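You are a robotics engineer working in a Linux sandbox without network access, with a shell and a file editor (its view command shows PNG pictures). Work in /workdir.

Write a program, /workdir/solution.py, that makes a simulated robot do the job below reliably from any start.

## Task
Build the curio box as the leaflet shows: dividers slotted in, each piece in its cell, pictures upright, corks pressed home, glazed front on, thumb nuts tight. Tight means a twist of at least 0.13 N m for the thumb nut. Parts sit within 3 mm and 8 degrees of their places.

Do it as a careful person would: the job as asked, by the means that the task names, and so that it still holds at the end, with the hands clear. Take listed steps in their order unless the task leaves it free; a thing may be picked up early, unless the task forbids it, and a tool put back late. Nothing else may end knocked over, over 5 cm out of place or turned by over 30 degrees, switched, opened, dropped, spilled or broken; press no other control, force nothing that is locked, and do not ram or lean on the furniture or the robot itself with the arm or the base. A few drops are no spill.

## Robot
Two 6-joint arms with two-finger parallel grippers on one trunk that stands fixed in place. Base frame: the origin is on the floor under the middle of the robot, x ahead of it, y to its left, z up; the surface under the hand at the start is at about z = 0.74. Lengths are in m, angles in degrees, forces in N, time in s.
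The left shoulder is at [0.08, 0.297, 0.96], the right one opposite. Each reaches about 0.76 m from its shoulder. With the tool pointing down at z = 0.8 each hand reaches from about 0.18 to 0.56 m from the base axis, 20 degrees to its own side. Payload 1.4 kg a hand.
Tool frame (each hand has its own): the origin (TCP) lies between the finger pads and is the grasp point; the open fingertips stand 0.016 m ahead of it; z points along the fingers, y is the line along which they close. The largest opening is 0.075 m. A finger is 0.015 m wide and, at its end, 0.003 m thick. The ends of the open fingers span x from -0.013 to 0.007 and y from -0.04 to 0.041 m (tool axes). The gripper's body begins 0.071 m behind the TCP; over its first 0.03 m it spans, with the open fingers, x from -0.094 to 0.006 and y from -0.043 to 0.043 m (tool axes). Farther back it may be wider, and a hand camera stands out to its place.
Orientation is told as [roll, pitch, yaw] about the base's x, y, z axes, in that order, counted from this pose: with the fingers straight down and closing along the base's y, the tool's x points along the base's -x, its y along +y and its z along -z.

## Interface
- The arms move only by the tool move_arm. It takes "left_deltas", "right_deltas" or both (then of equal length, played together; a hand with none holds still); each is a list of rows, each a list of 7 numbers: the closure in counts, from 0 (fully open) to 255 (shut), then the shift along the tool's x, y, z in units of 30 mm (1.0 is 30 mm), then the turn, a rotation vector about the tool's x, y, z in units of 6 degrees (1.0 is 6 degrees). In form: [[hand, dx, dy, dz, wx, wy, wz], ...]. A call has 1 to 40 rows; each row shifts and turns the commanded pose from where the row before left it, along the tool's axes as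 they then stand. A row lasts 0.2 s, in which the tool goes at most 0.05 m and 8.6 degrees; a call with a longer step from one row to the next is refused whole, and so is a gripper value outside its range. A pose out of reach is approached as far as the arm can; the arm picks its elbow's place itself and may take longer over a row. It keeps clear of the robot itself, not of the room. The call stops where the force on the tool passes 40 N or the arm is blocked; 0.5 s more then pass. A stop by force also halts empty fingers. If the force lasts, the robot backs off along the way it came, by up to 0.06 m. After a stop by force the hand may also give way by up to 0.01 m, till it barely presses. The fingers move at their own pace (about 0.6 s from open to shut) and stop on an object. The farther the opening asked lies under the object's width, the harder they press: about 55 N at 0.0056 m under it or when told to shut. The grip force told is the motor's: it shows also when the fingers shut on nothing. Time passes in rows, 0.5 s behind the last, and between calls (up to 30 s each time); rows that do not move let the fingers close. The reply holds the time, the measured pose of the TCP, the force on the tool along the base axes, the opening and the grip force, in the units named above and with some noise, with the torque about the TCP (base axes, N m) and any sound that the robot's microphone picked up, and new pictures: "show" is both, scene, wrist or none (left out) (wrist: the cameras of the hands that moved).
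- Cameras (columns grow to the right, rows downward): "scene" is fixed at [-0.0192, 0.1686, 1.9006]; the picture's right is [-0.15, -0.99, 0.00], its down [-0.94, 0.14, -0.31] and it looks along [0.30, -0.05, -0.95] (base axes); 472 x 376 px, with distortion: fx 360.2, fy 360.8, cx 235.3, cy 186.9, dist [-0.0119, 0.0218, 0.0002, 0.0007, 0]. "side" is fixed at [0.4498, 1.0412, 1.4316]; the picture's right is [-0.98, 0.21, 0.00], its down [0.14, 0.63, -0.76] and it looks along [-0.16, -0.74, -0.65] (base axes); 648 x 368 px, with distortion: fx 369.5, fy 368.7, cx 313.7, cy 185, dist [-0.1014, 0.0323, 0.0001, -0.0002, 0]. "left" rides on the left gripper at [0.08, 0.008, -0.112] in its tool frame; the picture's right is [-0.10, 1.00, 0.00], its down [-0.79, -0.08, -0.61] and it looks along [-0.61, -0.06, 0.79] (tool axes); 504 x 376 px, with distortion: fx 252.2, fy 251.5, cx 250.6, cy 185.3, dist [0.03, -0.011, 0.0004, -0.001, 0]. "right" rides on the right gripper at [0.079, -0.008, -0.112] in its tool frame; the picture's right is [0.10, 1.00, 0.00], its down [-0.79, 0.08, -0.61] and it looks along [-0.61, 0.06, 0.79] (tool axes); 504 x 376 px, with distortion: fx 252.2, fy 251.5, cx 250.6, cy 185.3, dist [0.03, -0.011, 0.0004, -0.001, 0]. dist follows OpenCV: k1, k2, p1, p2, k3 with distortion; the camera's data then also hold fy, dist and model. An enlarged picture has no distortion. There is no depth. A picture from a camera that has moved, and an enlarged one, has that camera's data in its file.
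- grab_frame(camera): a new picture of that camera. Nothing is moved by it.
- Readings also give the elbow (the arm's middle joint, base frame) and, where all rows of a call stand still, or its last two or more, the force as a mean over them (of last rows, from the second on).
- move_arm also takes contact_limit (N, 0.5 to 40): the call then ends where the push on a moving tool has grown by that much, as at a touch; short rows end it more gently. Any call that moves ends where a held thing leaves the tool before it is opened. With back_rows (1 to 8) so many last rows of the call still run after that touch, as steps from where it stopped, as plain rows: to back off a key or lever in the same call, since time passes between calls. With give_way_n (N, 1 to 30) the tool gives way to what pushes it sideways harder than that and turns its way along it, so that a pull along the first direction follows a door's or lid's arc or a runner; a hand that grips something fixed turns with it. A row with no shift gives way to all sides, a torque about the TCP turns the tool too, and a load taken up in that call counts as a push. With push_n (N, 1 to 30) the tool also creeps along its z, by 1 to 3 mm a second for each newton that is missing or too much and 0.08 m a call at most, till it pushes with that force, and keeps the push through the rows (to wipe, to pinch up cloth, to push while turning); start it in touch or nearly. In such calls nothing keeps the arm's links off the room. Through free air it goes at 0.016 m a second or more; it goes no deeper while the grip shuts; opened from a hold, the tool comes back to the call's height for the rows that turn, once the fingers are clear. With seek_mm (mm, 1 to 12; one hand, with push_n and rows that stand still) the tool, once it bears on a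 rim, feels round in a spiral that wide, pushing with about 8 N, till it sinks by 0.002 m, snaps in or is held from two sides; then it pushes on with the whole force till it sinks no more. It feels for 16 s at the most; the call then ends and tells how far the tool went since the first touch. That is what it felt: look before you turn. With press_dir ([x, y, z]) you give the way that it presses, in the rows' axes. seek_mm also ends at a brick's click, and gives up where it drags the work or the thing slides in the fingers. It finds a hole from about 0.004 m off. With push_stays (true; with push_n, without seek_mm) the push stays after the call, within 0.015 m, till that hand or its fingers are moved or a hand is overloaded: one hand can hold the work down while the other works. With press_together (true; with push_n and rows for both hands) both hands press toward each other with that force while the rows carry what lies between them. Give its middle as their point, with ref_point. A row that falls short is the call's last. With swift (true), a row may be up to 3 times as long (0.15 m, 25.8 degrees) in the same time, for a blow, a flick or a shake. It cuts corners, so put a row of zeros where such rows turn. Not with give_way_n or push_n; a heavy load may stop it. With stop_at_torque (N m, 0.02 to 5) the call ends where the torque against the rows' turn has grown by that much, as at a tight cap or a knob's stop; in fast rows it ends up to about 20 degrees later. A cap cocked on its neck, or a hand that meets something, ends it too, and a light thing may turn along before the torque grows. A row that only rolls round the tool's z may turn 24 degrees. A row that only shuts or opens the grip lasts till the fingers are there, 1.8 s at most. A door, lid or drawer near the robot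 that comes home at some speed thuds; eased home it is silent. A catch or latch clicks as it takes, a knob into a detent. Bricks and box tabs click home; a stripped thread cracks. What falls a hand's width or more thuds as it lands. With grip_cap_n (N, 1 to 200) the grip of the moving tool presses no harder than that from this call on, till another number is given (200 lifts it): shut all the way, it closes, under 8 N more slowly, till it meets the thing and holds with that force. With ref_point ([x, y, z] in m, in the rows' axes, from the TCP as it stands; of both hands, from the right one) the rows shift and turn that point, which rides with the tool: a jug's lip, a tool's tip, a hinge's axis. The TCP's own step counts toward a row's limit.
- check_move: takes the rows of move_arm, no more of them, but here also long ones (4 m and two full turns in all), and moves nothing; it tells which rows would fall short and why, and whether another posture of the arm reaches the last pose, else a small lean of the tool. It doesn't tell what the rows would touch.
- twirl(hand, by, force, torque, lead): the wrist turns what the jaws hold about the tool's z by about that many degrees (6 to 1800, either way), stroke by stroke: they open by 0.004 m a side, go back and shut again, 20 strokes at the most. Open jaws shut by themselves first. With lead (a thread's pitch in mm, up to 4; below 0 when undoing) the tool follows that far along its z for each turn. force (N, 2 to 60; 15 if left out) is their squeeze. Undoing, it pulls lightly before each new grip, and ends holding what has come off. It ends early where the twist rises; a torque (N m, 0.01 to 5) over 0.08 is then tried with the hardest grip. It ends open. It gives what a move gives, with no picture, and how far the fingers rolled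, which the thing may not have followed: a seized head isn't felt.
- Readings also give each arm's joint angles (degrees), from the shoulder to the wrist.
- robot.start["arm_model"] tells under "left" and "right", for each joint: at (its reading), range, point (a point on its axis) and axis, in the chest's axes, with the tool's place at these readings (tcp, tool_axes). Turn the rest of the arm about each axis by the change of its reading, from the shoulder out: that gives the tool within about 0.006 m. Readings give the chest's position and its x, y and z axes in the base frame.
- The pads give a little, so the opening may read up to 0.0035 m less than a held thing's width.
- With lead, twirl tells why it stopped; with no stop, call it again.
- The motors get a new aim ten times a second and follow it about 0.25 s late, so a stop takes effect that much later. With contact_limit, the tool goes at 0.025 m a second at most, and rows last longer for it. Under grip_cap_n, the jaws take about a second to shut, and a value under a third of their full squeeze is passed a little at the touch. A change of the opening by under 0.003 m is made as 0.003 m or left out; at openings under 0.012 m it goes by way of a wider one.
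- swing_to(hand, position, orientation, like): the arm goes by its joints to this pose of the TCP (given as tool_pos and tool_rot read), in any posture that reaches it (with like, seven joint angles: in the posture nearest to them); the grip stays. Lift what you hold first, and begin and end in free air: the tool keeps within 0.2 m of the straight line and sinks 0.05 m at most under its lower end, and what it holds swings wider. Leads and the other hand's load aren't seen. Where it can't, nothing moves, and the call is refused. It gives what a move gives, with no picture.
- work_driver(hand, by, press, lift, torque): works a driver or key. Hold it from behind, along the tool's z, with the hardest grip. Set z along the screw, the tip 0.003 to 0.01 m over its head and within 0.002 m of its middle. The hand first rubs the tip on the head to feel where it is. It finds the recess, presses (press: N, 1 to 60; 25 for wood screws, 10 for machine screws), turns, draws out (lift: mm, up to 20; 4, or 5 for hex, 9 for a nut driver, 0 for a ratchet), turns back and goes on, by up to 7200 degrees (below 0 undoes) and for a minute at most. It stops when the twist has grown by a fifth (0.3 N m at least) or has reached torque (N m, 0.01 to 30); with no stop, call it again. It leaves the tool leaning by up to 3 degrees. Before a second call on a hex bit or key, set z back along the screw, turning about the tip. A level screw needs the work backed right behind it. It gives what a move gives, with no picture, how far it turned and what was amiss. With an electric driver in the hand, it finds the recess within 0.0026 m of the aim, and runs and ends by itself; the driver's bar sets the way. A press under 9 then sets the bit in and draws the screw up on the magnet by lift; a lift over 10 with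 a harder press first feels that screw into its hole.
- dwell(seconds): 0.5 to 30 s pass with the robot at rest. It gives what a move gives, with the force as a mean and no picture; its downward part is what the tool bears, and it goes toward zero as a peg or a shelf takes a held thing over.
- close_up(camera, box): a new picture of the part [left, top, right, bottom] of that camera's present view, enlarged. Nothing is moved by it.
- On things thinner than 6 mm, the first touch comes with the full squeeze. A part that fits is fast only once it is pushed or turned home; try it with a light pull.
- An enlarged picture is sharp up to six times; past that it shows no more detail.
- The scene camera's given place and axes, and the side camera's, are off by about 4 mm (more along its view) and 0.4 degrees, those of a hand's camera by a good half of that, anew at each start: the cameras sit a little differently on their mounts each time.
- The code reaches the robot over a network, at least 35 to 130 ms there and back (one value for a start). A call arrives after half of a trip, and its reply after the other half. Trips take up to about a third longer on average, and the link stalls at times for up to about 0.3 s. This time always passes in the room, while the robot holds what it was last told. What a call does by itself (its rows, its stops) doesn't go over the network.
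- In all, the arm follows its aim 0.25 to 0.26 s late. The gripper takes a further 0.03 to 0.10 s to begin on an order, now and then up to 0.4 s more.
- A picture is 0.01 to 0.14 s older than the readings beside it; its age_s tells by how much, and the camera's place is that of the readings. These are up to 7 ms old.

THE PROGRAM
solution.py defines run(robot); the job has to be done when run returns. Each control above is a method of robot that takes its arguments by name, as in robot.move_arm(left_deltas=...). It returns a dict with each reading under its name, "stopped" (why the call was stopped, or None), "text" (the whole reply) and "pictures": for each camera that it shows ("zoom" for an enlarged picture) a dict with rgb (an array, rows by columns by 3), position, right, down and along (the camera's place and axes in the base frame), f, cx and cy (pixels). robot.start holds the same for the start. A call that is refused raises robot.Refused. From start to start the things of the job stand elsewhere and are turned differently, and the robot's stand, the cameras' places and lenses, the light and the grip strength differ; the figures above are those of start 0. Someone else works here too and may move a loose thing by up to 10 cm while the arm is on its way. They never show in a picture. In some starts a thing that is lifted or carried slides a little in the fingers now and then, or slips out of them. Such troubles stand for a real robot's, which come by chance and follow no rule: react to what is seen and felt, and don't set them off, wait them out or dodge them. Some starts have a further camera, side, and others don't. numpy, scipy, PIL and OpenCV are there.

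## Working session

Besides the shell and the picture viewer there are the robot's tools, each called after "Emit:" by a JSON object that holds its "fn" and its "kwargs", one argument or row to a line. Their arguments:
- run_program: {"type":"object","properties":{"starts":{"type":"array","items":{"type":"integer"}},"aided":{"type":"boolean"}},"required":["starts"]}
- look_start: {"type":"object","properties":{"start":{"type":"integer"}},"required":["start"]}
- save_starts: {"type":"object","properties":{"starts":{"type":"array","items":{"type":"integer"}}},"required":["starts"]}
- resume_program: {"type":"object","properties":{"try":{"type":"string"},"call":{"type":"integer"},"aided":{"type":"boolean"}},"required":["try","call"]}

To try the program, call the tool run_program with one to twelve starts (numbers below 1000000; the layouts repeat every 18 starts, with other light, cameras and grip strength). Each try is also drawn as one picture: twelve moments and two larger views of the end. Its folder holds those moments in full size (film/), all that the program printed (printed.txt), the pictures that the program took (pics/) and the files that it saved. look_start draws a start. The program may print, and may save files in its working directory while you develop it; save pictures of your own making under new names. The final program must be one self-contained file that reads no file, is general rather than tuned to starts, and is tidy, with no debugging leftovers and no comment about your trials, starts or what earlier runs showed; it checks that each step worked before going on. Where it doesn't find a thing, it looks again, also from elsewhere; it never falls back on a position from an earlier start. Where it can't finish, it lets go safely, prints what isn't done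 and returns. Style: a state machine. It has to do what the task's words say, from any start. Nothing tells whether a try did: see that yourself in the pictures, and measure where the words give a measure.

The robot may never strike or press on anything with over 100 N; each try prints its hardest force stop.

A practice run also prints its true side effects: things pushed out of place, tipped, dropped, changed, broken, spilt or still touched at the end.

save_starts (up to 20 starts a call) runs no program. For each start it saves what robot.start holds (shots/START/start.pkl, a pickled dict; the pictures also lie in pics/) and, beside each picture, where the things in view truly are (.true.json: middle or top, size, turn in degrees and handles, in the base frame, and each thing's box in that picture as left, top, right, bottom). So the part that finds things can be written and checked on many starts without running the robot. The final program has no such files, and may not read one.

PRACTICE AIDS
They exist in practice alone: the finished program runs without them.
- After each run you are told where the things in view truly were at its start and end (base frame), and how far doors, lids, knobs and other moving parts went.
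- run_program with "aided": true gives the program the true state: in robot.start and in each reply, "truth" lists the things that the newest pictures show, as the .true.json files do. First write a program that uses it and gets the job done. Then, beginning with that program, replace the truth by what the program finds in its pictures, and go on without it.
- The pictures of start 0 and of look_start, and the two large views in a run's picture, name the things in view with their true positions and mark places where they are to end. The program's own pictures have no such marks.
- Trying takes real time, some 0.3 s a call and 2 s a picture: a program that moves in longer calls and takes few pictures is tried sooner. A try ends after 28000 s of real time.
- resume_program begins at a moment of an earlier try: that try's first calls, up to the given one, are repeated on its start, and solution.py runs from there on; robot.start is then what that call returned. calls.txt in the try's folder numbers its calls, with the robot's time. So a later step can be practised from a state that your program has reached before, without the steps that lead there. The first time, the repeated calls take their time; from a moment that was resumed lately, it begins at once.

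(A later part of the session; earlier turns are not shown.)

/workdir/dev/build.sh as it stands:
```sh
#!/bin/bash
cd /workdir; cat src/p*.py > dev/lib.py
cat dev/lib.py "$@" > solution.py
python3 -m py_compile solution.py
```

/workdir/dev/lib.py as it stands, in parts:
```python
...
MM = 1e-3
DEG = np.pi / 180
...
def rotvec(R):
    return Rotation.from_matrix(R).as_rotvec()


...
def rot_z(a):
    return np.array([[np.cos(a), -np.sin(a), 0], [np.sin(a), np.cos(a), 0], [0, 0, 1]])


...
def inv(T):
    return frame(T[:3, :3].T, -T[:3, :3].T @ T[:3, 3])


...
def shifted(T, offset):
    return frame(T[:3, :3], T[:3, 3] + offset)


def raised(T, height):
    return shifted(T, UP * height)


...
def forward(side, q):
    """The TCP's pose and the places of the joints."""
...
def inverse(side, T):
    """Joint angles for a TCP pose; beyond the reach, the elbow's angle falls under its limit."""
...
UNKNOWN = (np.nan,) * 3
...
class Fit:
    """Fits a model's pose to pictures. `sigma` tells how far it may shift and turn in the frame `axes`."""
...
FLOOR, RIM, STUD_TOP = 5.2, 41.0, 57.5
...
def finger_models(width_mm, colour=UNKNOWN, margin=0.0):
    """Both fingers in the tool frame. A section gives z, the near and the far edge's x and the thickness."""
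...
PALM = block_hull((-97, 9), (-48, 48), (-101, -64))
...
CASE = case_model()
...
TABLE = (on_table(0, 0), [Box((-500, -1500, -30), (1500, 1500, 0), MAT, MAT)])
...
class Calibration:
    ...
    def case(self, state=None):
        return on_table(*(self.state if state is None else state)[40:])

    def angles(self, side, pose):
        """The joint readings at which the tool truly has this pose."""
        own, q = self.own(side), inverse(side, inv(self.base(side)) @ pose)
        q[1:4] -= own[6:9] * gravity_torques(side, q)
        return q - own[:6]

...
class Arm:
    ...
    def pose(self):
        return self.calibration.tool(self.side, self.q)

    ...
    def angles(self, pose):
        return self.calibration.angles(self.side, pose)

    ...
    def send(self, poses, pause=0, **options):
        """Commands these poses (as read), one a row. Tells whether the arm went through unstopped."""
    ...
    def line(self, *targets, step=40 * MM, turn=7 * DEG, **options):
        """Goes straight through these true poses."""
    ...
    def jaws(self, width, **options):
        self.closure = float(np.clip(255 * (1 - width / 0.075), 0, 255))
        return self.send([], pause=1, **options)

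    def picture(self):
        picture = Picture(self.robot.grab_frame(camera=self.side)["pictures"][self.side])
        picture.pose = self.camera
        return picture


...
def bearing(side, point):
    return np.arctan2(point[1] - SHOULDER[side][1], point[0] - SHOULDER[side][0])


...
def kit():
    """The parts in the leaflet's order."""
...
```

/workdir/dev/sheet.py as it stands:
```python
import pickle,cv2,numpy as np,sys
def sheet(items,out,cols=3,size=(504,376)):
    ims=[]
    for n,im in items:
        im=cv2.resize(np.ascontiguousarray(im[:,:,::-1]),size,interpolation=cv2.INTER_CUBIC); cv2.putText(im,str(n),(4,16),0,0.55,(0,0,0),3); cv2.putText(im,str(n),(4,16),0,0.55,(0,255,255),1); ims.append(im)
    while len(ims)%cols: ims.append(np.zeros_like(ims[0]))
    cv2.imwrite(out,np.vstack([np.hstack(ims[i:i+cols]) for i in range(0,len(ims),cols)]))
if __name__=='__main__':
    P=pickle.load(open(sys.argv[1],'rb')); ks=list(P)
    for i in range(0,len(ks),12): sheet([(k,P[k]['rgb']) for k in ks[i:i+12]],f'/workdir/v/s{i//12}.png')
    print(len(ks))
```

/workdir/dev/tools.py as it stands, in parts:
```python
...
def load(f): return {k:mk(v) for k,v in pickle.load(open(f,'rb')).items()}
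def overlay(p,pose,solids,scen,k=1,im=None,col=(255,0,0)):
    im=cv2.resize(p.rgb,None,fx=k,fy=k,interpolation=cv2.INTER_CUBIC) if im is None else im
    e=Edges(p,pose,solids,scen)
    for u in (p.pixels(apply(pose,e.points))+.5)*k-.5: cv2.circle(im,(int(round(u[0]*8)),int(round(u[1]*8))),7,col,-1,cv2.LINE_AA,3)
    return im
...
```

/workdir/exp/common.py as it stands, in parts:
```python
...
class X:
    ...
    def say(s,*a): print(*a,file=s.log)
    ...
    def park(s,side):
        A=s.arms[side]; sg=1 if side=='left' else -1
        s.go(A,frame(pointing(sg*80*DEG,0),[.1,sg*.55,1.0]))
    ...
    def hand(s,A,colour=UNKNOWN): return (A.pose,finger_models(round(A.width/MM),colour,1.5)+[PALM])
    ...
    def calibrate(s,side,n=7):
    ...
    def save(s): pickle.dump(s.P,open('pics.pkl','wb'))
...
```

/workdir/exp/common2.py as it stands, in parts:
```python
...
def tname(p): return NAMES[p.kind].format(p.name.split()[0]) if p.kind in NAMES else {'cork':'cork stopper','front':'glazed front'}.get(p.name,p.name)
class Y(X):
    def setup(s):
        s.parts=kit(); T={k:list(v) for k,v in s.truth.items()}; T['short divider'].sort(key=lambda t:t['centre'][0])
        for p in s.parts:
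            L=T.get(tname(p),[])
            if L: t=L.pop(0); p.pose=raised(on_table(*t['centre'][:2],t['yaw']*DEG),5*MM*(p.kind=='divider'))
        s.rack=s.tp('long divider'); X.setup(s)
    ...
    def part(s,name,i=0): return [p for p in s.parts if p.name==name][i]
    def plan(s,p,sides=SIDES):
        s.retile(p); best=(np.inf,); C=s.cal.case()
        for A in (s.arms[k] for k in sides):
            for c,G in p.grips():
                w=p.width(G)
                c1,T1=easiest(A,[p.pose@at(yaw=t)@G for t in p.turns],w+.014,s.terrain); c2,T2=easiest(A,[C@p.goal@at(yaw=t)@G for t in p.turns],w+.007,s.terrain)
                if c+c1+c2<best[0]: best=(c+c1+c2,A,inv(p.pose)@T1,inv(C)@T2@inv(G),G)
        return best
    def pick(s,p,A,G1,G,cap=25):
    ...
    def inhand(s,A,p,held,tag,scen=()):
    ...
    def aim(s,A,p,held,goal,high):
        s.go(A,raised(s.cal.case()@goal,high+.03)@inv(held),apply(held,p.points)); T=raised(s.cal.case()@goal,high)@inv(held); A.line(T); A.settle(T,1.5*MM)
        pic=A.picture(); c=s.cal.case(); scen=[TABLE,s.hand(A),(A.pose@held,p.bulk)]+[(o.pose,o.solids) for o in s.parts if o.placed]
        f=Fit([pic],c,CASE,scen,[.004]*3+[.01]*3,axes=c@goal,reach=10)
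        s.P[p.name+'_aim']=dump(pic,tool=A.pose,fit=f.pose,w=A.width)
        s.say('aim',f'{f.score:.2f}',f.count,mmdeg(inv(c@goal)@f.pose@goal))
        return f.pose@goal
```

Emit:
{"fn": "run_program", "kwargs": {
  "starts": [11],
  "aided": true
}}

```text
start 11: the program ran to its end; ended at 187 s after 257 calls; force stops 0; side effects: none; picture: runs/016_start11/film.png
truly, at the start (base frame, m): black curio case middle [0.384, 0.129, 0.769], turned -91.0 degrees; long divider middle [0.561, -0.233, 0.762], turned -89.0 degrees; short divider middle [0.526, -0.154, 0.762], turned -89.0 degrees; short divider middle [0.528, -0.314, 0.762], turned -89.0 degrees; short divider middle [0.493, -0.234, 0.762], turned -89.0 degrees; red pigment jar middle [0.263, 0.266, 0.751], turned -52.0 degrees; blue pigment jar middle [0.397, -0.352, 0.751], turned 60.0 degrees; green pigment jar middle [0.384, -0.082, 0.751], turned -3.0 degrees; red cotton reel middle [0.301, -0.177, 0.755], turned -61.0 degrees; black cotton reel middle [0.423, -0.294, 0.755], turned 72.0 degrees; fish picture block middle [0.435, -0.056, 0.753], turned -177.0 degrees; bee picture block middle [0.328, -0.247, 0.753], turned 150.0 degrees; watch picture block middle [0.266, 0.019, 0.753], turned -80.0 degrees; glazed front middle [0.318, 0.461, 0.753], turned -84.0 degrees; cork stopper middle [0.249, 0.17, 0.748], turned 129.0 degrees; cork stopper middle [0.383, -0.163, 0.748], turned -6.0 degrees
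truly, at the end (base frame, m): black curio case middle [0.384, 0.129, 0.769], turned -91.0 degrees; long divider middle [0.561, -0.233, 0.762], turned -89.0 degrees; short divider middle [0.526, -0.154, 0.762], turned -89.0 degrees; short divider middle [0.528, -0.314, 0.762], turned -89.0 degrees; short divider middle [0.493, -0.234, 0.762], turned -89.0 degrees; red pigment jar middle [0.263, 0.266, 0.751], turned -52.0 degrees; blue pigment jar middle [0.397, -0.352, 0.751], turned 60.0 degrees; green pigment jar middle [0.384, -0.082, 0.751], turned -3.0 degrees; red cotton reel middle [0.301, -0.177, 0.755], turned -61.0 degrees; black cotton reel middle [0.423, -0.294, 0.755], turned 72.0 degrees; fish picture block middle [0.435, -0.056, 0.753], turned -177.0 degrees; bee picture block middle [0.328, -0.247, 0.753], turned 150.0 degrees; watch picture block middle [0.266, 0.019, 0.753], turned -80.0 degrees; glazed front middle [0.318, 0.461, 0.753], turned -84.0 degrees; cork stopper middle [0.249, 0.17, 0.748], turned 129.0 degrees; cork stopper middle [0.383, -0.163, 0.748], turned -6.0 degrees
```

```bash
cd /workdir; cat > dev/t22.py <<'E'
from tools import *
np.set_printoptions(precision=2)
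D=pickle.load(open(sys.argv[1],'rb')); h=D[0]; b=bearing('right',h['pose'][:3,3]); R=rot_z(b)
for d in D:
    c=(d['cmd'][:3,3]-h['cmd'][:3,3])@R/MM; r=(d['read'][:3,3]-d['cmd'][:3,3])@R/MM; t=(d['true'][:3,3]-d['pose'][:3,3])@R/MM
    e=(inverse('right',d['read'])-inverse('right',d['cmd']))/DEG
    print(d['tag'],' '.join(f'{v:4.1f}' for v in c),'|',' '.join(f'{v:4.1f}' for v in r),'|',' '.join(f'{v:4.1f}' for v in t),'|',' '.join(f'{v*100:.0f}' for v in e))
E
python3 dev/t22.py runs/016_start11/fine.pkl
```

```text
start  0.0  0.0  0.0 | -1.2 -0.7 -4.9 |  0.1 -1.6 -0.3 | -8 40 29 -21 -14 -44
ramp0  1.0  0.0  0.0 | -1.7 -0.5 -2.8 |  0.6 -1.8  0.0 | -5 -15 88 -48 -9 -39
ramp0  2.0  0.0  0.0 | -0.6 -0.5  0.4 |  0.3 -1.8  0.2 | -6 -32 53 -27 -12 -45
ramp0  3.0  0.0  0.0 |  0.1 -1.0  2.6 |  0.5 -1.4  0.7 | -10 -49 39 -17 -9 -47
ramp0  4.0  0.0  0.0 | -0.4 -2.0  2.2 |  0.7 -0.4  1.0 | -21 -65 79 -41 -9 -47
ramp0  5.0  0.0  0.0 |  0.2 -0.3  2.1 |  0.4 -2.1  0.4 | -3 -59 71 -50 -9 -39
ramp0  6.0  0.0  0.0 | -0.2 -0.5  2.5 |  0.4 -1.9  0.3 | -5 -74 91 -55 -10 -41
ramp0  5.0  0.0  0.0 |  0.8 -0.5  2.5 |  0.4 -1.8  0.3 | -5 -38 23 -23 -10 -41
ramp0  4.0  0.0  0.0 |  0.4 -0.3  0.6 |  0.2 -1.9 -0.4 | -3 -0 -11 6 -11 -43
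ramp0  3.0  0.0  0.0 | -0.7 -0.5 -2.2 |  0.5 -1.7 -0.4 | -5 16 17 -7 -9 -39
ramp0  2.0  0.0  0.0 | -1.4 -0.6 -4.2 |  0.3 -1.5 -0.4 | -7 32 28 -12 -14 -44
ramp0  1.0  0.0  0.0 | -1.6 -0.4 -3.1 |  0.2 -1.6 -0.4 | -5 32 1 24 -10 -42
ramp0  0.0  0.0  0.0 | -1.1 -0.2 -3.2 |  0.2 -1.9 -0.3 | -2 50 -31 38 -9 -39
ramp0 -1.0 -0.0  0.0 | -1.5 -0.3 -2.9 |  0.5 -1.7 -0.4 | -4 22 18 8 -13 -40
ramp0 -2.0 -0.0  0.0 | -1.4 -0.4 -2.7 |  0.3 -1.6 -0.3 | -5 25 7 15 -13 -42
ramp0 -3.0 -0.0  0.0 | -1.7 -0.4 -2.5 |  0.3 -1.6 -0.5 | -4 27 -4 34 -10 -42
ramp0 -4.0 -0.0  0.0 | -2.1 -0.5 -3.7 |  0.4 -1.4 -0.3 | -5 19 39 -1 -11 -43
ramp0 -5.0 -0.0  0.0 | -1.3 -1.7 -2.5 | -0.3 -0.2 -0.9 | -20 27 -2 22 -15 -46
ramp0 -6.0 -0.0  0.0 | -1.0 -0.0 -3.2 |  0.1 -1.8 -0.2 | 0 52 -34 38 -9 -38
ramp0 -5.0 -0.0  0.0 | -1.9 -0.0 -3.1 |  0.2 -1.8  0.0 | -1 13 39 -5 -12 -38
ramp0 -4.0 -0.0  0.0 | -1.8 -0.1 -1.7 |  1.2 -1.7  1.0 | -1 -19 70 -25 -11 -45
ramp0 -3.0 -0.0  0.0 | -0.8 -0.6  1.3 |  0.4 -1.4  0.1 | -7 -54 75 -38 -11 -36
ramp0 -2.0 -0.0  0.0 | -0.2 -0.6  2.4 |  0.4 -1.4  0.3 | -5 -54 53 -26 -8 -42
ramp0 -1.0 -0.0  0.0 |  0.0  0.0  2.6 |  0.5 -2.0  0.4 | 1 -63 67 -42 -8 -36
ramp0  0.0  0.0  0.0 |  0.0  0.0  2.6 |  0.5 -2.0  0.6 | 2 -51 42 -20 -5 -36
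ramp1 -0.0  1.0  0.0 |  0.5 -1.1  2.4 |  0.5 -1.8  0.4 | -12 -46 41 -31 -13 -47
ramp1 -0.0  2.0  0.0 |  0.5 -1.1  2.5 |  0.4 -2.4  0.3 | -12 -47 40 -29 -13 -47
ramp1 -0.0  3.0  0.0 |  0.8 -0.5  3.3 |  0.4 -2.2  0.3 | -5 -41 9 -6 -10 -41
ramp1 -0.0  4.0  0.0 |  0.8 -1.1  3.3 |  0.4 -2.5  0.2 | -12 -39 6 -4 -12 -47
ramp1 -0.0  5.0  0.0 |  0.6 -0.9  3.1 |  0.6 -2.4  0.5 | -10 -47 26 -16 -12 -45
ramp1 -0.0  6.0  0.0 |  0.7 -0.8  3.3 |  0.4 -2.2  0.2 | -8 -43 13 -8 -11 -44
ramp1 -0.0  5.0  0.0 |  0.7 -0.1  3.2 |  0.4 -1.9  0.3 | -1 -42 13 -10 -8 -38
ramp1 -0.0  4.0  0.0 |  0.6  0.7  3.2 |  0.5 -1.6  0.3 | 8 -45 20 -14 -5 -29
ramp1 -0.0  3.0  0.0 |  0.5  0.5  2.6 |  0.5 -0.5  0.4 | 5 -32 7 -2 -9 -24
ramp1 -0.0  2.0  0.0 |  0.2  0.6  2.7 |  0.6  0.3  0.2 | 6 -42 24 -10 -5 -14
ramp1 -0.0  1.0  0.0 |  0.2  1.9  2.7 |  0.6 -0.1  0.3 | 20 -42 24 -11 -4 -10
ramp1  0.0  0.0  0.0 |  0.4  1.6  2.5 |  0.5  0.5  0.4 | 20 -37 20 -14 6 -10
ramp1  0.0 -1.0  0.0 |  0.5  2.0  2.5 |  0.5  0.1  0.4 | 24 -36 16 -13 7 -6
ramp1  0.0 -2.0  0.0 |  0.5  1.4  2.6 |  0.4  0.4  0.2 | 20 -40 23 -17 15 -9
ramp1  0.0 -3.0  0.0 |  0.5  1.3  2.4 |  0.4  0.4  0.4 | 19 -41 29 -24 19 -1
ramp1  0.0 -4.0  0.0 |  0.4  0.8  2.5 |  0.5  0.4  0.2 | 14 -43 30 -22 17 -5
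ramp1  0.0 -5.0  0.0 |  0.3  0.9  2.6 |  0.6  0.0 -0.1 | 18 -52 45 -32 28 -2
ramp1  0.0 -6.0  0.0 |  0.4  0.8  2.3 |  0.5  0.2  0.2 | 17 -49 46 -36 27 -2
ramp1  0.0 -5.0  0.0 |  0.5  1.6  2.2 |  0.4 -1.6  0.3 | 25 -43 38 -32 23 -13
ramp1  0.0 -4.0  0.0 |  0.2 -0.6  2.2 |  0.5 -0.3 -0.0 | 1 -53 56 -38 18 -27
ramp1  0.0 -3.0  0.0 |  0.2 -1.0  1.9 |  0.4 -1.0  0.3 | -2 -38 33 -20 19 -31
ramp1  0.0 -2.0  0.0 |  0.3 -1.3  1.8 |  0.5 -1.7  0.4 | -6 -34 27 -17 14 -43
ramp1  0.0 -1.0  0.0 |  0.2 -1.4  2.0 |  0.5 -2.1  0.2 | -7 -35 25 -14 14 -45
ramp1  0.0  0.0  0.0 |  0.4 -1.2  1.9 |  0.3 -2.4  0.3 | -8 -25 9 -4 4 -45
ramp2  0.0  0.0  1.0 |  0.4 -1.4  1.1 |  0.3 -2.1  0.1 | -11 -23 23 -20 3 -48
ramp2  0.0  0.0  2.0 | -0.1 -1.6  0.1 |  0.4 -1.9  0.1 | -11 -24 45 -32 5 -50
ramp2  0.0  0.0  3.0 |  0.0 -1.5  1.0 |  0.7 -2.0  0.0 | -11 -35 47 -33 3 -48
ramp2  0.0  0.0  4.0 |  0.0 -1.0  0.5 |  0.4 -2.4  0.2 | -4 -21 30 -20 8 -44
ramp2  0.0  0.0  5.0 |  0.5 -2.1  1.8 |  0.3 -1.3 -0.4 | -18 -22 5 -3 4 -45
ramp2  0.0  0.0  6.0 | -0.0 -1.2  0.2 |  0.5 -2.1  0.1 | -8 -21 37 -27 7 -46
ramp2  0.0  0.0  5.0 |  0.1 -1.0  1.0 |  0.4 -2.2  0.4 | -5 -20 18 -9 8 -44
ramp2  0.0  0.0  4.0 |  0.0 -1.3  1.5 |  0.5 -1.9 -0.1 | -8 -23 12 1 6 -47
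ramp2  0.0  0.0  3.0 | -0.3 -0.9  1.5 |  0.6 -2.2  0.3 | -4 -33 31 -9 8 -43
ramp2  0.0  0.0  2.0 | -0.6 -0.9  1.7 |  0.5 -2.2 -0.1 | -6 -30 18 12 4 -37
ramp2  0.0  0.0  1.0 | -0.7 -1.0  2.4 |  0.6 -2.1  0.1 | -7 -35 12 24 4 -38
ramp2  0.0  0.0  0.0 |  0.3 -0.6  3.8 |  0.3 -2.4 -0.2 | -2 -37 -12 28 6 -40
ramp2  0.0  0.0 -1.0 |  0.5 -0.7  3.3 |  0.3 -2.2  0.7 | -3 -29 -16 24 6 -41
ramp2  0.0  0.0 -2.0 |  0.7 -0.9  4.1 |  0.3 -2.1  0.4 | -6 -36 -19 25 2 -43
ramp2  0.0  0.0 -3.0 |  0.3 -1.2  3.2 |  0.3 -1.7 -0.1 | -9 -46 20 -4 1 -46
ramp2  0.0  0.0 -4.0 |  0.4 -0.9  3.7 |  0.3 -1.9  0.4 | -5 -35 -15 29 5 -43
ramp2  0.0  0.0 -5.0 |  0.7 -0.8  4.3 |  0.3 -2.0  0.4 | -5 -40 -16 26 2 -42
ramp2  0.0  0.0 -6.0 | -0.7 -0.9  2.7 |  0.5 -1.9  0.2 | -3 -53 40 2 8 -42
ramp2  0.0  0.0 -5.0 | -0.7 -1.1  1.7 |  0.5 -1.6  0.1 | -6 -50 58 -20 11 -36
ramp2  0.0  0.0 -4.0 | -0.7 -1.1  0.7 |  0.5 -1.5  0.1 | -6 -46 73 -39 11 -36
ramp2  0.0  0.0 -3.0 |  0.0 -1.3  1.7 |  0.5 -1.4 -0.2 | -9 -37 35 -19 3 -47
ramp2  0.0  0.0 -2.0 | -0.4 -0.6  0.4 |  0.5 -2.1  0.1 | -1 -33 55 -34 9 -40
ramp2  0.0  0.0 -1.0 | -0.6 -1.1 -0.5 |  0.4 -1.6  0.1 | -7 -22 53 -31 4 -38
ramp2  0.0  0.0  0.0 | -0.0 -1.1  0.6 |  0.6 -1.6  0.4 | -6 -21 29 -19 7 -45
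wait  0.0  0.0  0.0 |  0.1 -1.0  0.7 |  0.5 -1.6  0.4 | -5 -19 23 -15 8 -44
wait  0.0  0.0  0.0 |  0.1 -1.0  0.7 |  0.6 -1.6  0.4 | -6 -32 48 -37 5 -44
wait  0.0  0.0  0.0 |  0.1 -1.1  0.8 |  0.5 -1.5  0.3 | -7 -30 43 -34 4 -45
wait  0.0  0.0  0.0 |  0.2 -1.1  0.8 |  0.5 -1.5  0.4 | -6 -28 38 -31 4 -44
mode0  2.2  1.6 -2.1 | -0.6 -1.1  2.8 |  0.7 -2.3  0.4 | -8 -77 87 -40 1 -45
mode0  0.7 -2.8 -0.5 |  0.3  1.4  0.9 |  0.5 -0.4  0.1 | 21 -28 36 -33 18 -9
mode0  0.8 -1.9  0.3 | -0.3  0.5 -0.0 |  0.5 -0.5  0.3 | 10 -14 26 -14 10 -22
mode0 -0.5  3.2  0.2 | -0.6 -1.6 -2.0 |  0.4 -2.1 -0.5 | -14 13 17 -7 1 -38
mode0  0.8  1.9 -1.2 | -1.3 -0.8  0.2 |  0.4 -1.7 -0.1 | -6 -29 49 -8 1 -29
mode0 -1.9 -1.1 -0.6 | -0.6  1.0 -3.6 |  0.1 -0.5 -0.2 | 14 49 -17 8 11 -5
mode0 -2.2  0.6  1.5 | -0.8 -0.0 -4.1 |  0.2 -1.2 -0.3 | 2 46 0 -4 3 -25
mode0 -0.9  1.0  2.9 | -0.6 -0.0 -1.7 |  0.5 -1.7  0.2 | 2 0 36 -26 4 -21
mode0  2.7 -1.4  0.2 |  1.0  0.4  4.3 |  0.5  0.1  0.3 | 7 -68 42 -37 6 -9
mode0 -2.4 -0.2  2.8 | -1.5 -0.0 -6.0 |  0.1 -0.5 -0.6 | 3 71 -8 11 5 -19
mode0 -1.8 -1.5  0.7 | -2.1  0.6 -5.1 |  0.5  0.1 -0.0 | 9 37 34 -8 5 -12
mode0  1.5 -0.9  2.5 |  0.4  0.4  3.1 |  0.3 -0.4  0.3 | 9 -59 49 -34 12 -9
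mode0 -1.5  2.3 -0.2 | -2.1 -1.0 -4.5 |  0.2 -1.8 -0.6 | -10 22 50 -17 -5 -28
mode0 -0.9  2.6  2.1 | -2.5 -0.7 -5.4 |  0.4 -2.0 -0.1 | -7 12 91 -49 -4 -26
mode1 -0.8 -1.3  2.0 |  0.2 -0.1  2.1 |  0.6 -1.5  0.3 | -1 -42 36 -24 -1 -2
mode1  0.1 -0.0  1.5 | -0.1  0.9 -0.3 |  0.1 -2.3 -0.8 | 16 -36 80 -69 21 -5
mode1  0.3  2.8  1.1 | -1.0  0.6 -0.5 |  0.7 -2.0  0.1 | 13 -35 79 -47 19 -1
mode1 -0.4 -2.5  1.8 | -0.7  0.4 -0.9 |  0.3 -0.7  0.0 | 6 -6 31 -15 7 9
mode1 -3.1 -0.0  2.1 | -0.5 -0.6 -1.0 |  0.4 -1.0 -0.1 | -5 1 18 -8 3 -1
mode1  3.1 -0.4 -0.2 |  0.1 -0.0  0.2 |  0.3 -1.0 -0.0 | 4 -31 57 -51 18 12
mode1 -3.2 -0.7  0.9 | -0.2 -0.1 -0.1 |  0.4 -1.3  0.2 | 3 -23 47 -36 9 -18
mode1  2.4  0.2 -1.3 |  0.5  0.5  1.3 |  0.2 -1.3 -0.4 | 13 -54 81 -74 24 -5
mode1 -0.4  1.9  1.8 | -0.9  0.2 -0.5 |  0.4 -1.2 -0.1 | 6 -45 97 -64 10 -15
mode1  0.0 -3.5 -0.1 | -0.4  1.4 -1.2 |  0.3 -1.3  0.4 | 15 -6 39 -33 4 10
mode1  1.1 -2.2  0.5 | -0.1  0.1  0.0 |  0.3 -1.0  0.2 | 4 -19 38 -29 7 1
mode1 -0.9  2.9  2.5 |  0.1 -0.1  0.4 |  0.5 -1.1  0.1 | -1 -25 42 -35 -5 -21
mode1  3.0 -0.2  1.0 |  0.5  0.5 -0.3 |  0.5 -1.4 -0.1 | 12 -61 132 -128 20 -5
mode1  0.4  2.2 -1.7 |  1.1  0.3  1.9 |  0.5 -1.2  0.1 | 8 -32 26 -37 12 -10
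mode2 -0.9 -3.2  2.0 |  0.3  1.5 -1.5 |  0.3  0.4  0.2 | 26 19 -3 -15 36 11
mode2 -1.8  1.2 -1.1 | -0.5 -0.2 -1.1 |  0.5 -1.9  0.0 | 4 -2 28 -18 14 -20
mode2 -0.8 -2.1 -0.6 |  0.3  1.1  1.7 |  0.6 -0.2  0.3 | 17 -45 53 -44 22 7
mode2 -2.9  1.5 -0.5 | -0.2  0.2 -1.5 |  0.1 -2.6 -1.0 | 7 -4 40 -39 13 -16
mode2 -0.8  2.4 -0.7 |  1.2 -0.9  4.1 |  0.3 -2.2  0.4 | -5 -63 38 -38 8 -29
mode2  1.6 -0.5 -0.4 |  0.4  0.8  3.9 |  0.4 -0.9  0.3 | 15 -78 70 -48 22 -2
mode2  2.0 -1.3  1.9 |  0.7  1.1  4.0 |  0.4 -0.6  0.5 | 19 -69 50 -39 27 11
mode2 -0.4  0.9 -1.8 | -0.5  0.6 -1.4 |  0.6 -2.0  0.4 | 12 -14 59 -48 15 -11
mode2  0.6 -3.3 -1.5 | -0.4  1.5 -0.1 |  0.4  0.3  0.6 | 24 -35 71 -53 30 11
mode2 -2.7  1.2  1.6 | -0.9 -0.6 -2.7 |  0.4 -1.5  0.2 | 1 4 50 -38 20 -14
mode2 -1.1 -2.3 -0.7 |  0.1  2.1  2.6 |  0.5 -0.9  0.1 | 32 -58 55 -37 33 11
mode2  0.5  1.0 -0.3 |  0.3 -0.1  3.2 |  0.2 -1.9 -0.3 | 6 -77 82 -61 18 -11
mode2  1.9  0.8  1.4 |  0.7  0.1  4.2 |  0.0 -1.9 -0.5 | 9 -86 79 -61 22 -16
mode2 -0.7  0.5 -0.8 | -1.5  0.0 -2.3 | -0.0 -1.3 -1.0 | 7 -30 108 -72 19 -8
```

```bash
cd /workdir; cat > exp/e8.py <<'E'
def run(robot):
    x=Y(robot); x.setup(); rng=np.random.default_rng(1)
    try:
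        x.park('left'); x.park('right'); x.calibrate('right')
        for name in ('green jar','fish block','red reel'):
            p=x.part(name)
            if p.kind=='block': p.turns=[0,np.pi]
            _,A,G1,goal,G=x.plan(p,['right']); x.say(name,'q',A.angles(x.cal.case()@goal@G)/DEG)
            held=x.pick(p,A,G1,G,cap=40); depth=p.entry-FLOOR*MM
            W=x.aim(A,p,held,goal,depth+.012); held=x.inhand(A,p,held,'_held2',[(W@inv(goal),CASE)]); H=inv(held)
            c=x.cal.case(); W=c@goal; R=rot_z(bearing('right',W[:3,3]))
            def where():
                pic=A.picture(); scen=[TABLE,x.hand(A),(A.pose@held,p.bulk)]+[(o.pose,o.solids) for o in x.parts if o.placed]
                f=Fit([pic],c,CASE,scen,[.004]*3+[.01]*3,axes=W,rounds=(7,4,2,2)); P=c@inv(f.pose)@A.pose@held
                return np.r_[(P[:3,3]-W[:3,3])@R/MM,rotvec(P[:3,:3]@W[:3,:3].T)@R/DEG]
            def peck(off,press=.004):
                at_=lambda z:A.angles(shifted(W,R@[*off,z])@H)
                q1=at_(depth+.008); way=np.sign(at_(depth)-q1); way[[0,4,5]]=1
                back=q1-way*DEG*np.array([.7,1.0,1.2,1.0,.8,.8])*[1,.5,.5,.5,1,1]
                qs=[inverse('right',raised(A.command,.012)),back,back,q1,q1,at_(depth+.004),at_(depth),at_(depth-press)]
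                A.send([forward('right',q)[0] for q in qs])
            off=np.zeros(2)
            for k in range(20):
                want=np.zeros(2) if k<8 else rng.uniform(-1.3,1.3,2)*MM
                peck(off+want); w=where(); out=[]
                if k in(0,1,2,3): off-=(w[:2]*MM-want)*.8
                if k>=8 and w[2]>depth/MM-1.5:
                    b=A.command; A.send([shifted(b,R@[2.5*MM*np.cos(t),4*MM*np.sin(t),0]) for t in np.arange(12)*np.pi/3]+[b]); out=where()[:3]
                x.say(k,'want',want/MM,'got',w,'F',A.force[2],out)
            for k in range(12):
                peck(off+rng.uniform(-1,1,2)*MM*(k>0)); w=where()
                if w[2]<depth/MM-1.5: break
            A.send([raised(A.command,-depth*k/4) for k in (1,2,3,4)])
            x.say('final',k,where()); x.inhand(A,p,held,'_held3',[(W@inv(goal),CASE)]); A.jaws(A.width+.008); A.line(raised(A.pose,.07)); p.pose=x.cal.case()@goal; p.placed=True
            r=robot.grab_frame(camera='right'); x.say([t for t in r['truth'] if t['name'] in(tname(p),)])
    finally: x.save()
E
dev/build.sh exp/common.py exp/common2.py exp/e8.py
```

```text
(no output)
```

Emit:
{"fn": "run_program", "kwargs": {
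  "starts": [11],
  "aided": true
}}

```text
start 11: the program ran to its end; ended at 446 s after 362 calls; force stops 0; side effects: none; picture: runs/017_start11/film.png
truly, at the start (base frame, m): black curio case middle [0.384, 0.129, 0.769], turned -91.0 degrees; long divider middle [0.561, -0.233, 0.762], turned -89.0 degrees; short divider middle [0.526, -0.154, 0.762], turned -89.0 degrees; short divider middle [0.528, -0.314, 0.762], turned -89.0 degrees; short divider middle [0.493, -0.234, 0.762], turned -89.0 degrees; red pigment jar middle [0.263, 0.266, 0.751], turned -52.0 degrees; blue pigment jar middle [0.397, -0.352, 0.751], turned 60.0 degrees; green pigment jar middle [0.384, -0.082, 0.751], turned -3.0 degrees; red cotton reel middle [0.301, -0.177, 0.755], turned -61.0 degrees; black cotton reel middle [0.423, -0.294, 0.755], turned 72.0 degrees; fish picture block middle [0.435, -0.056, 0.753], turned -177.0 degrees; bee picture block middle [0.328, -0.247, 0.753], turned 150.0 degrees; watch picture block middle [0.266, 0.019, 0.753], turned -80.0 degrees; glazed front middle [0.318, 0.461, 0.753], turned -84.0 degrees; cork stopper middle [0.249, 0.17, 0.748], turned 129.0 degrees; cork stopper middle [0.383, -0.163, 0.748], turned -6.0 degrees
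truly, at the end (base frame, m): black curio case middle [0.384, 0.129, 0.769], turned -91.0 degrees; long divider middle [0.561, -0.233, 0.762], turned -89.0 degrees; short divider middle [0.526, -0.154, 0.762], turned -89.0 degrees; short divider middle [0.528, -0.314, 0.762], turned -89.0 degrees; short divider middle [0.493, -0.234, 0.762], turned -89.0 degrees; red pigment jar middle [0.263, 0.266, 0.751], turned -52.0 degrees; blue pigment jar middle [0.397, -0.352, 0.751], turned 60.0 degrees; green pigment jar middle [0.414, 0.033, 0.758], turned 45.0 degrees; red cotton reel middle [0.404, 0.092, 0.773], turned -80.0 degrees; black cotton reel middle [0.423, -0.294, 0.755], turned 72.0 degrees; fish picture block middle [0.36, 0.1, 0.764], turned 90.0 degrees; bee picture block middle [0.328, -0.247, 0.753], turned 150.0 degrees; watch picture block middle [0.266, 0.019, 0.753], turned -80.0 degrees; glazed front middle [0.318, 0.461, 0.753], turned -84.0 degrees; cork stopper middle [0.249, 0.17, 0.748], turned 129.0 degrees; cork stopper middle [0.383, -0.163, 0.748], turned -6.0 degrees
```

```bash
cd /workdir; cat runs/017_start11/log.txt
```

```text
right off [ 0.1  0.1  0.4  1.2 -0.8 -2.5] sag [ 2.7  3.5 44. ] base [ 8.5 -1.2 -0.1] [-0.7 -0.8] mount [ 1.  -0.3 -0.6] [ 0.   0.  -0.1]
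green jar q [ 42.3  50.3  79.4  34.  -14.6 -42.1]
green jar hover 0.92 71 [-2.7 -1.2  2.4 -0.1  0.2  0. ]
at [ 1.  -0.4  1.4] c [-0.6 -0.8 -2.7] F [0.1 0.1 1.2] w 50.0 0.2 
shut [-0.2 -0.5 -0.3] c [ 0.6 -0.8 -1. ] F [-2.3 -2.5  0.5] w 25.8 35.1 
lifted [-1.6 -1.8 52.5] c [1.5 1.6 2.5] F [-0.6  0.1 -2.5] w 25.8 35.0 
inhand 0.62 60 [ 0.8 -0.3  2.  -0.3 -2.8  0.1]
aim 0.73 381 [ 0.2  0.2  0.  -0.1 -0.1  0.1]
inhand 0.61 56 [ 0.1 -0.1 -0.3 -0.2 -0.3  0.1]
0 want [0. 0.] got [ 2.  -2.9  6.9 -0.  -0.6  0.1] F 1.4 []
1 want [0. 0.] got [-0.3 -0.9  5.6 -0.2 -0.4 -0.2] F 0.7 []
2 want [0. 0.] got [ 1.3  0.4  7.2  0.2 -0.4 -0.3] F 2.6 []
3 want [0. 0.] got [-1.   0.1  4.3 -0.1 -0.3 -0.1] F -1.0 []
4 want [0. 0.] got [ 1.5  0.5  7.2  0.1 -0.6 -0.1] F 2.3 []
5 want [0. 0.] got [ 1.4 -0.5  7.   0.  -0.7 -0. ] F 2.0 []
6 want [0. 0.] got [-0.2 -0.5  4.8 -0.  -0.3  0. ] F 0.7 []
7 want [0. 0.] got [ 0.8 -0.7  6.8  0.1 -0.5 -0.1] F 2.0 []
8 want [0.  1.2] got [ 1.3  1.1  7.2  0.1 -0.6  0. ] F 1.2 [1.6 1.2 7.3]
9 want [-0.9  1.2] got [ 0.2  1.3  7.3  0.  -0.5 -0.1] F 0.9 [0.4 1.6 7.3]
10 want [-0.5 -0.2] got [ 0.  -0.7  5.9 -0.  -0.4  0.1] F 1.1 [-1.1 -0.1  2.4]
11 want [ 0.9 -0.2] got [ 1.4 -0.6  7.   0.  -0.4  0. ] F 0.5 [ 2.  -0.4  7.1]
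12 want [ 0.1 -1.2] got [ 1.4 -1.4  6.8  0.1 -0.7 -0. ] F 1.1 [ 1.3 -1.5  6.8]
13 want [0.7 0.1] got [ 1.8 -0.7  7.   0.  -0.7 -0.1] F 0.3 [3.3 0.5 7.2]
14 want [-0.4  0.7] got [ 0.3  0.1  6.7 -0.  -0.5  0.1] F -0.7 [-1.1 -0.1  3.2]
15 want [-0.5 -0.1] got [ 0.4 -0.9  6.1 -0.  -0.6  0.1] F -0.8 [-0.5 -0.2  3.4]
16 want [-1.  -0.3] got [-0.2 -1.1  5.7  0.1 -0.4 -0.2] F -0.4 [-0.4 -0.5  3.6]
17 want [-0.8 -0.6] got [ 0.1 -1.6  7.1  0.1 -0.7 -0. ] F 1.0 [-0.6 -0.3  3.4]
18 want [ 0.7 -0.6] got [ 1.7 -2.5  6.8 -0.2 -0.6 -0.2] F 1.6 [ 2.  -2.3  6.9]
19 want [-0.   1.2] got [ 1.4 -0.1  7.   0.1 -0.4  0.1] F 0.7 [ 1.6 -0.1  7.2]
final 11 [ 1.1 -1.5  6.7 -0.1 -0.7 -0.2]
inhand 0.62 32 [ 0.5 -0.2 -0.9  0.1  0.7 -0. ]
[{'name': 'green pigment jar', 'centre': [0.414, 0.033, 0.761], 'size': [0.028, 0.028, 0.023], 'yaw': 44.0, 'tilt': 13, 'foot_top_z': [0.745, 0.776]}]
fish block q [56.5 53.1 72.8 40.8 16.6 58.7]
fish block hover 0.55 94 [ 0.5 -0.5 -2.1  0.  -0.   0.6]
at [-0.2  0.4  0.4] c [-3.4  0.8 -6.3] F [-1.  -0.2  2.1] w 51.9 0.0 
shut [-0.9 -0.3 -0.1] c [-2.7  1.5 -5.8] F [-1.4 -0.5  1.6] w 29.3 35.1 
lifted [-0.4 -1.9 54.9] c [0.3 1.9 0.1] F [ 3.7  2.3 -1.4] w 29.3 35.5 
inhand 0.57 63 [ 0.9  0.6 -4.5 -0.9 -0.4 -0. ]
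aim 0.89 561 [-0.5 -2.1 -0.2 -0.1 -0.1  0.1]
inhand 0.79 42 [ 1.5 -0.5 -1.3  0.3  2.6 -0. ]
0 want [0. 0.] got [ 2.3 -4.4  7.7  0.  -0.5 -0.1] F 1.2 []
1 want [0. 0.] got [-0.3 -1.2  7.5 -0.  -0.8  0.3] F 0.0 []
2 want [0. 0.] got [ 0.  -0.3  7.6  0.2 -0.6  0. ] F 2.2 []
3 want [0. 0.] got [-1.9  0.1  7.5 -0.1 -0.2  0.2] F 1.8 []
4 want [0. 0.] got [ 2.8 -0.2  8.8  0.2 -0.8  0.2] F 3.1 []
5 want [0. 0.] got [ 1.9 -0.   8.8  0.3 -0.6  0.2] F 2.0 []
6 want [0. 0.] got [ 2.1 -0.6  8.9  0.1 -0.3 -0.2] F 2.6 []
7 want [0. 0.] got [ 2.3  0.1  8.8  0.1 -0.4  0.1] F 3.0 []
8 want [-0.9  0.8] got [ 1.2  0.4  8.8  0.2 -0.5  0.3] F 3.3 [2.1 0.8 8.9]
9 want [0.5 0.7] got [ 3.   0.1  8.8  0.1 -0.6  0.1] F 2.2 [4.  1.8 8.9]
10 want [-0.8  0.8] got [-0.5  0.4  7.5 -0.  -0.1  0. ] F 1.9 [-0.2  0.2  7.4]
11 want [-0.8 -1.1] got [ 1.2 -2.   7.5 -0.2 -0.5  0. ] F 1.3 [ 1.3 -2.   7.4]
12 want [0.9 0.9] got [ 3.3 -0.1  8.8  0.1 -0.5 -0. ] F 1.6 [4.5 1.8 8.9]
13 want [ 1.  -0.1] got [ 3.5 -0.   8.8  0.1 -0.5  0. ] F 1.5 [3.8 0.1 9. ]
14 want [-0.6 -1.3] got [ 2.3 -1.4  8.8  0.1 -0.3  0.3] F 1.9 [ 2.8 -1.3  9. ]
15 want [0.4 0.6] got [ 2.3  0.2  8.8  0.1 -0.3  0.1] F 2.4 [3.2 0.7 8.9]
16 want [ 0.9 -0.6] got [ 2.7 -1.3  8.8  0.2 -0.3  0.2] F 2.5 [ 3.3 -1.   8.9]
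17 want [-0.7  0.4] got [ 1.2  0.2  8.8  0.  -0.2  0. ] F 2.5 [2.  0.5 8.9]
18 want [0.8 1.2] got [ 3.7  0.1  8.8 -0.  -0.5  0.3] F 2.5 [4.3 0.5 8.9]
19 want [-0.9 -0. ] got [ 2.4 -0.3  8.8  0.1 -0.4 -0.1] F 3.2 [ 2.8 -0.1  8.9]
final 11 [ 3.7 -1.   8.7  0.  -0.7  0.1]
inhand 0.59 37 [ 0.1 -2.4 -0.2 -0.   0.4 -0.2]
[{'name': 'fish picture block', 'centre': [0.36, 0.1, 0.764], 'size': [0.03, 0.04, 0.026], 'yaw': 90.0, 'tilt': 0, 'foot_top_z': [0.751, 0.778]}]
red reel q [49.6 58.5 62.4 38.   6.8 22.4]
red reel hover 0.73 139 [-3.2 -1.4  1.7 -0.1 -0.3 -0. ]
at [-0.2 -0.1 -0.7] c [-3.2  1.1  2.3] F [-2.5 -0.6  0. ] w 47.1 0.1 
shut [ 0.6  1.6 -0.2] c [-4.  -0.6  1.8] F [-0.4  0.7  0.2] w 24.1 35.3 
lifted [ 1.1 -0.1 51. ] c [-1.2 -0.   4.1] F [ 3.3  0.3 -0.6] w 24.1 34.9 
inhand 0.47 115 [-1.1 -0.2  1.3 -0.1 -0.7  0.1]
aim 0.87 580 [-1.2  1.5  0.3 -0.1 -0.   0. ]
inhand 0.54 111 [ 0.1  0.7  0.1 -0.   0.2 -0. ]
0 want [0. 0.] got [ 4.5 -4.7 21.2 -0.  -0.7 -0.2] F 0.4 []
1 want [0. 0.] got [ 0.3 -0.2 20.7 -0.1 -0.6  0.2] F 1.2 []
2 want [0. 0.] got [ 0.5  0.6 20.   0.1 -0.8  0. ] F 0.9 []
3 want [0. 0.] got [-0.2 -0.1 21.   0.  -0.4 -0. ] F 0.7 []
4 want [0. 0.] got [ 0.4  1.2 21.7 -0.1 -0.7 -0. ] F -0.1 []
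5 want [0. 0.] got [-0.5  0.8 21.5  0.1 -0.5  0.1] F 0.6 []
6 want [0. 0.] got [-0.8  1.1 19.8  0.2 -0.5  0.1] F -0.3 []
7 want [0. 0.] got [-0.   0.8 21.4  0.  -0.8 -0. ] F 0.4 []
8 want [-1.   0.3] got [-0.9  2.2 21.3  0.1 -0.8  0.1] F 0.1 [-1.4  0.9 18.2]
9 want [-0.3  0.6] got [-0.6  2.3 20.6  0.  -0.9  0.1] F 0.3 [-1.6  1.1 17.5]
10 want [ 0.4 -0.2] got [ 0.5  2.2 22.  -0.2 -0.8  0.1] F -1.7 [ 0.6  3.2 21. ]
11 want [1.  0.3] got [ 0.3  2.5 22.7 -0.  -0.8  0.1] F -1.1 [ 1.2  4.4 21. ]
12 want [ 0.8 -0.4] got [-1.   1.6 21.   0.1 -0.5  0.3] F -0.9 [-1.1  0.8 16.8]
13 want [ 0.1 -0.8] got [-0.4  2.3 22.7  0.  -0.9  0.2] F 1.1 [-1.4  0.8 17.8]
14 want [ 1.3 -0.7] got [ 0.1  1.9 22.6 -0.2 -0.9 -0.1] F -0.5 [-0.6  0.8 17.6]
15 want [-0.6 -1.1] got [-1.7  1.3 22.4  0.  -0.6 -0.1] F 0.4 [-1.8  0.7 18.7]
16 want [-0.6  0.7] got [-2.2  2.4 21.7 -0.1 -0.7 -0.2] F 0.4 [-2.2  1.1 19.9]
17 want [ 0.5 -1. ] got [-0.9  1.4 22.4 -0.1 -0.7 -0.1] F -0.5 [-1.6  0.9 15.9]
18 want [-0.3 -0.2] got [-1.8  2.8 22.1 -0.  -0.7  0.2] F 0.1 [-1.6  4.2 21. ]
19 want [ 0.4 -0.1] got [-3.5  2.5 21.   0.1 -0.4  0.2] F 1.6 [-0.6  5.  21. ]
final 11 [-4.6  5.4 21.   0.  -0.9  0.2]
inhand 0.70 109 [ 0.1 -0.  -0.2 -0.1 -0.1  0. ]
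[{'name': 'red cotton reel', 'centre': [0.404, 0.092, 0.773], 'size': [0.025, 0.025, 0.03], 'yaw': -80.0, 'tilt': 48, 'foot_top_z': [0.751, 0.795]}]
```

```bash
cd /workdir; cat > dev/t23.py <<'E'
from tools import *
P=load(sys.argv[1]); parts={p.name:p for p in kit()}; items=[]
for k,p in P.items():
    n=k.split('_')[0]
    if n in parts and any(t in k for t in sys.argv[2].split(',')):
        items.append((k,overlay(p,p.fit,parts[n].solids,[TABLE,(p.tool,finger_models(round(p.w/MM),UNKNOWN,1.5)+[PALM])],2)))
sheet(items[:12],'/workdir/v/s0.png',3)
E
python3 dev/t23.py runs/017_start11/pics.pkl hover,held
```

```text
(no output)
```

View /workdir/v/s0.png

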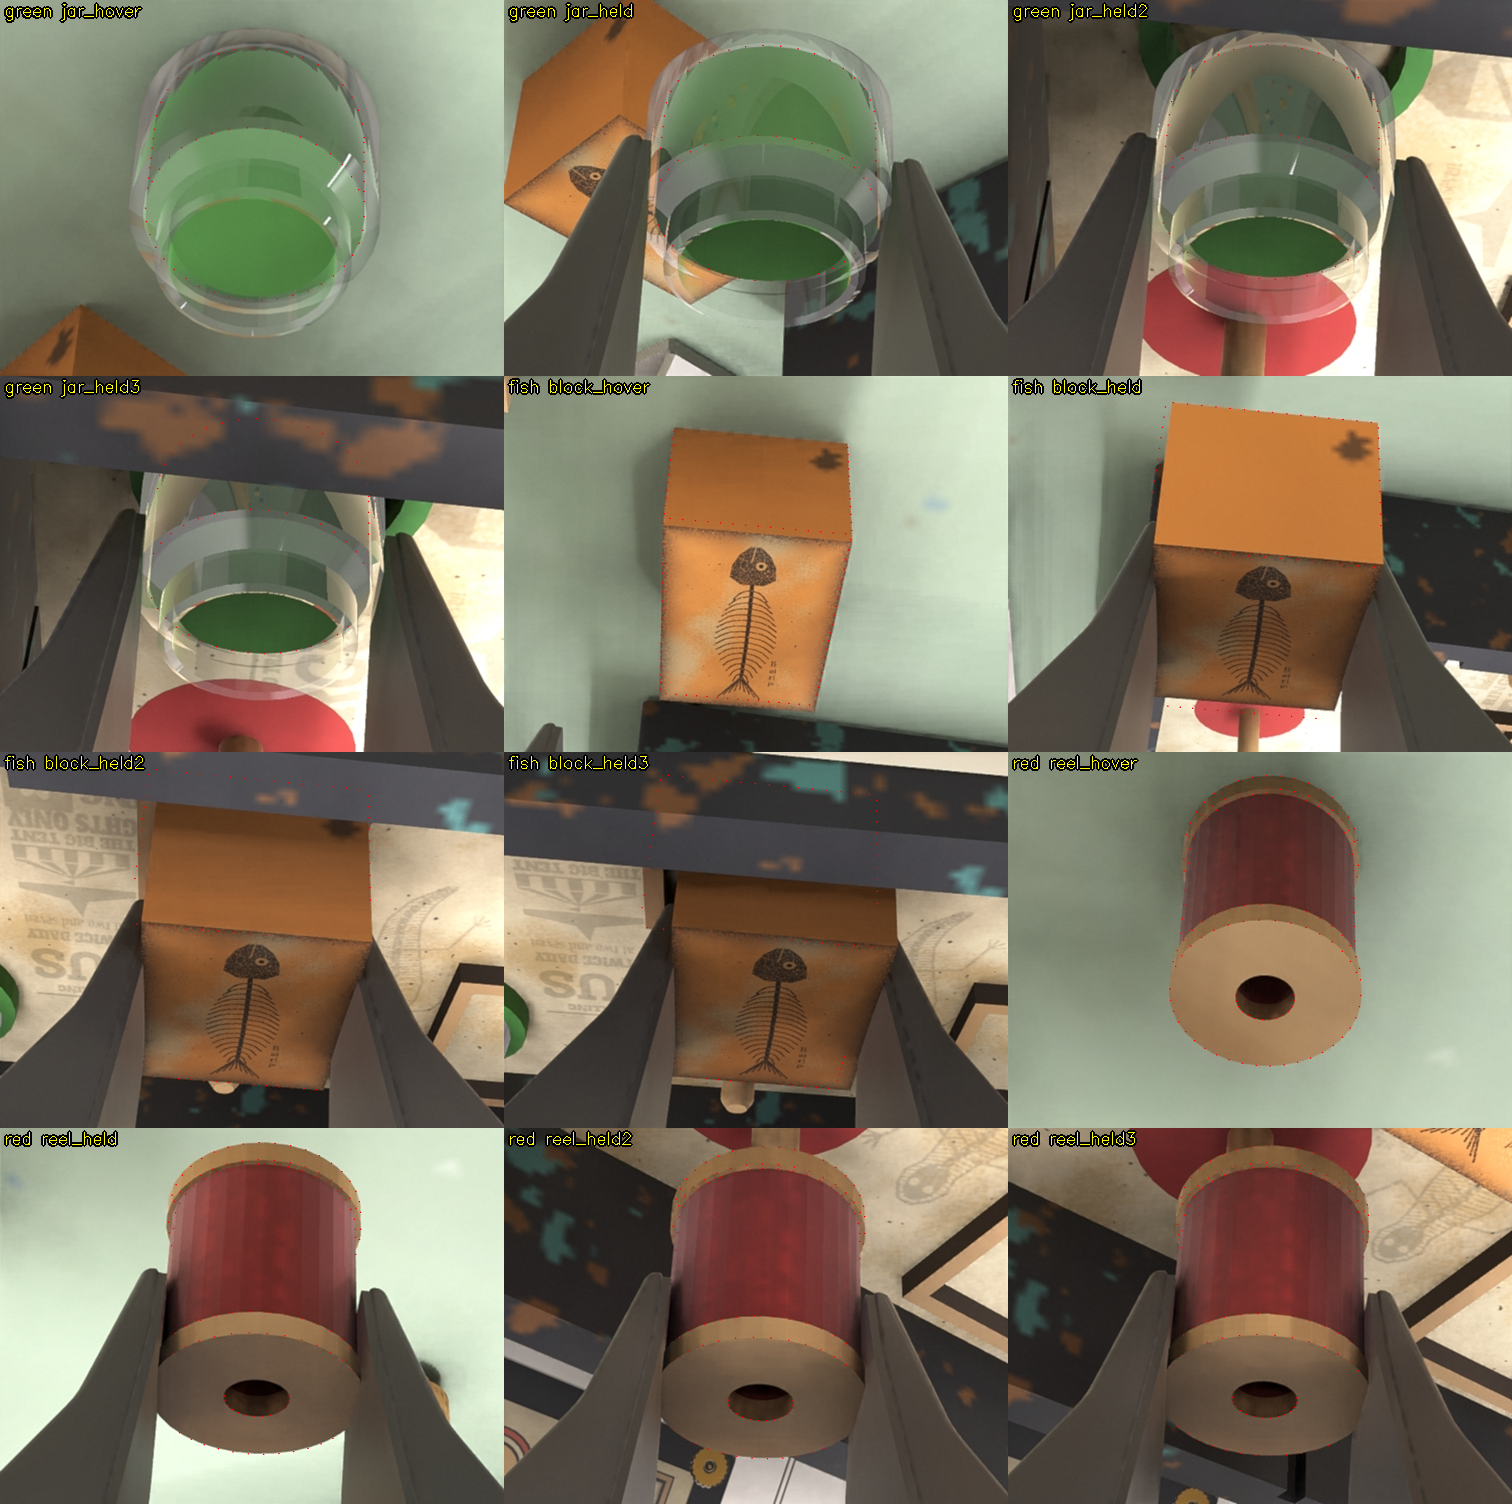

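```bash
cd /workdir; python3 - <<'E'
import sys; sys.path.insert(0,'dev')
from tools import *
P=load('runs/017_start11/pics.pkl'); Q=load('runs/010_start11/pics.pkl')
def big(p):
    return cv2.resize(p.rgb[10:366,80:436],None,fx=2.1,fy=2.1,interpolation=cv2.INTER_CUBIC)
sheet([('a',big(P['green jar_hover'])),('b',big(P['green jar_held2']))],'v/s0.png',2,(748,748))
E
```

```text
(no output)
```

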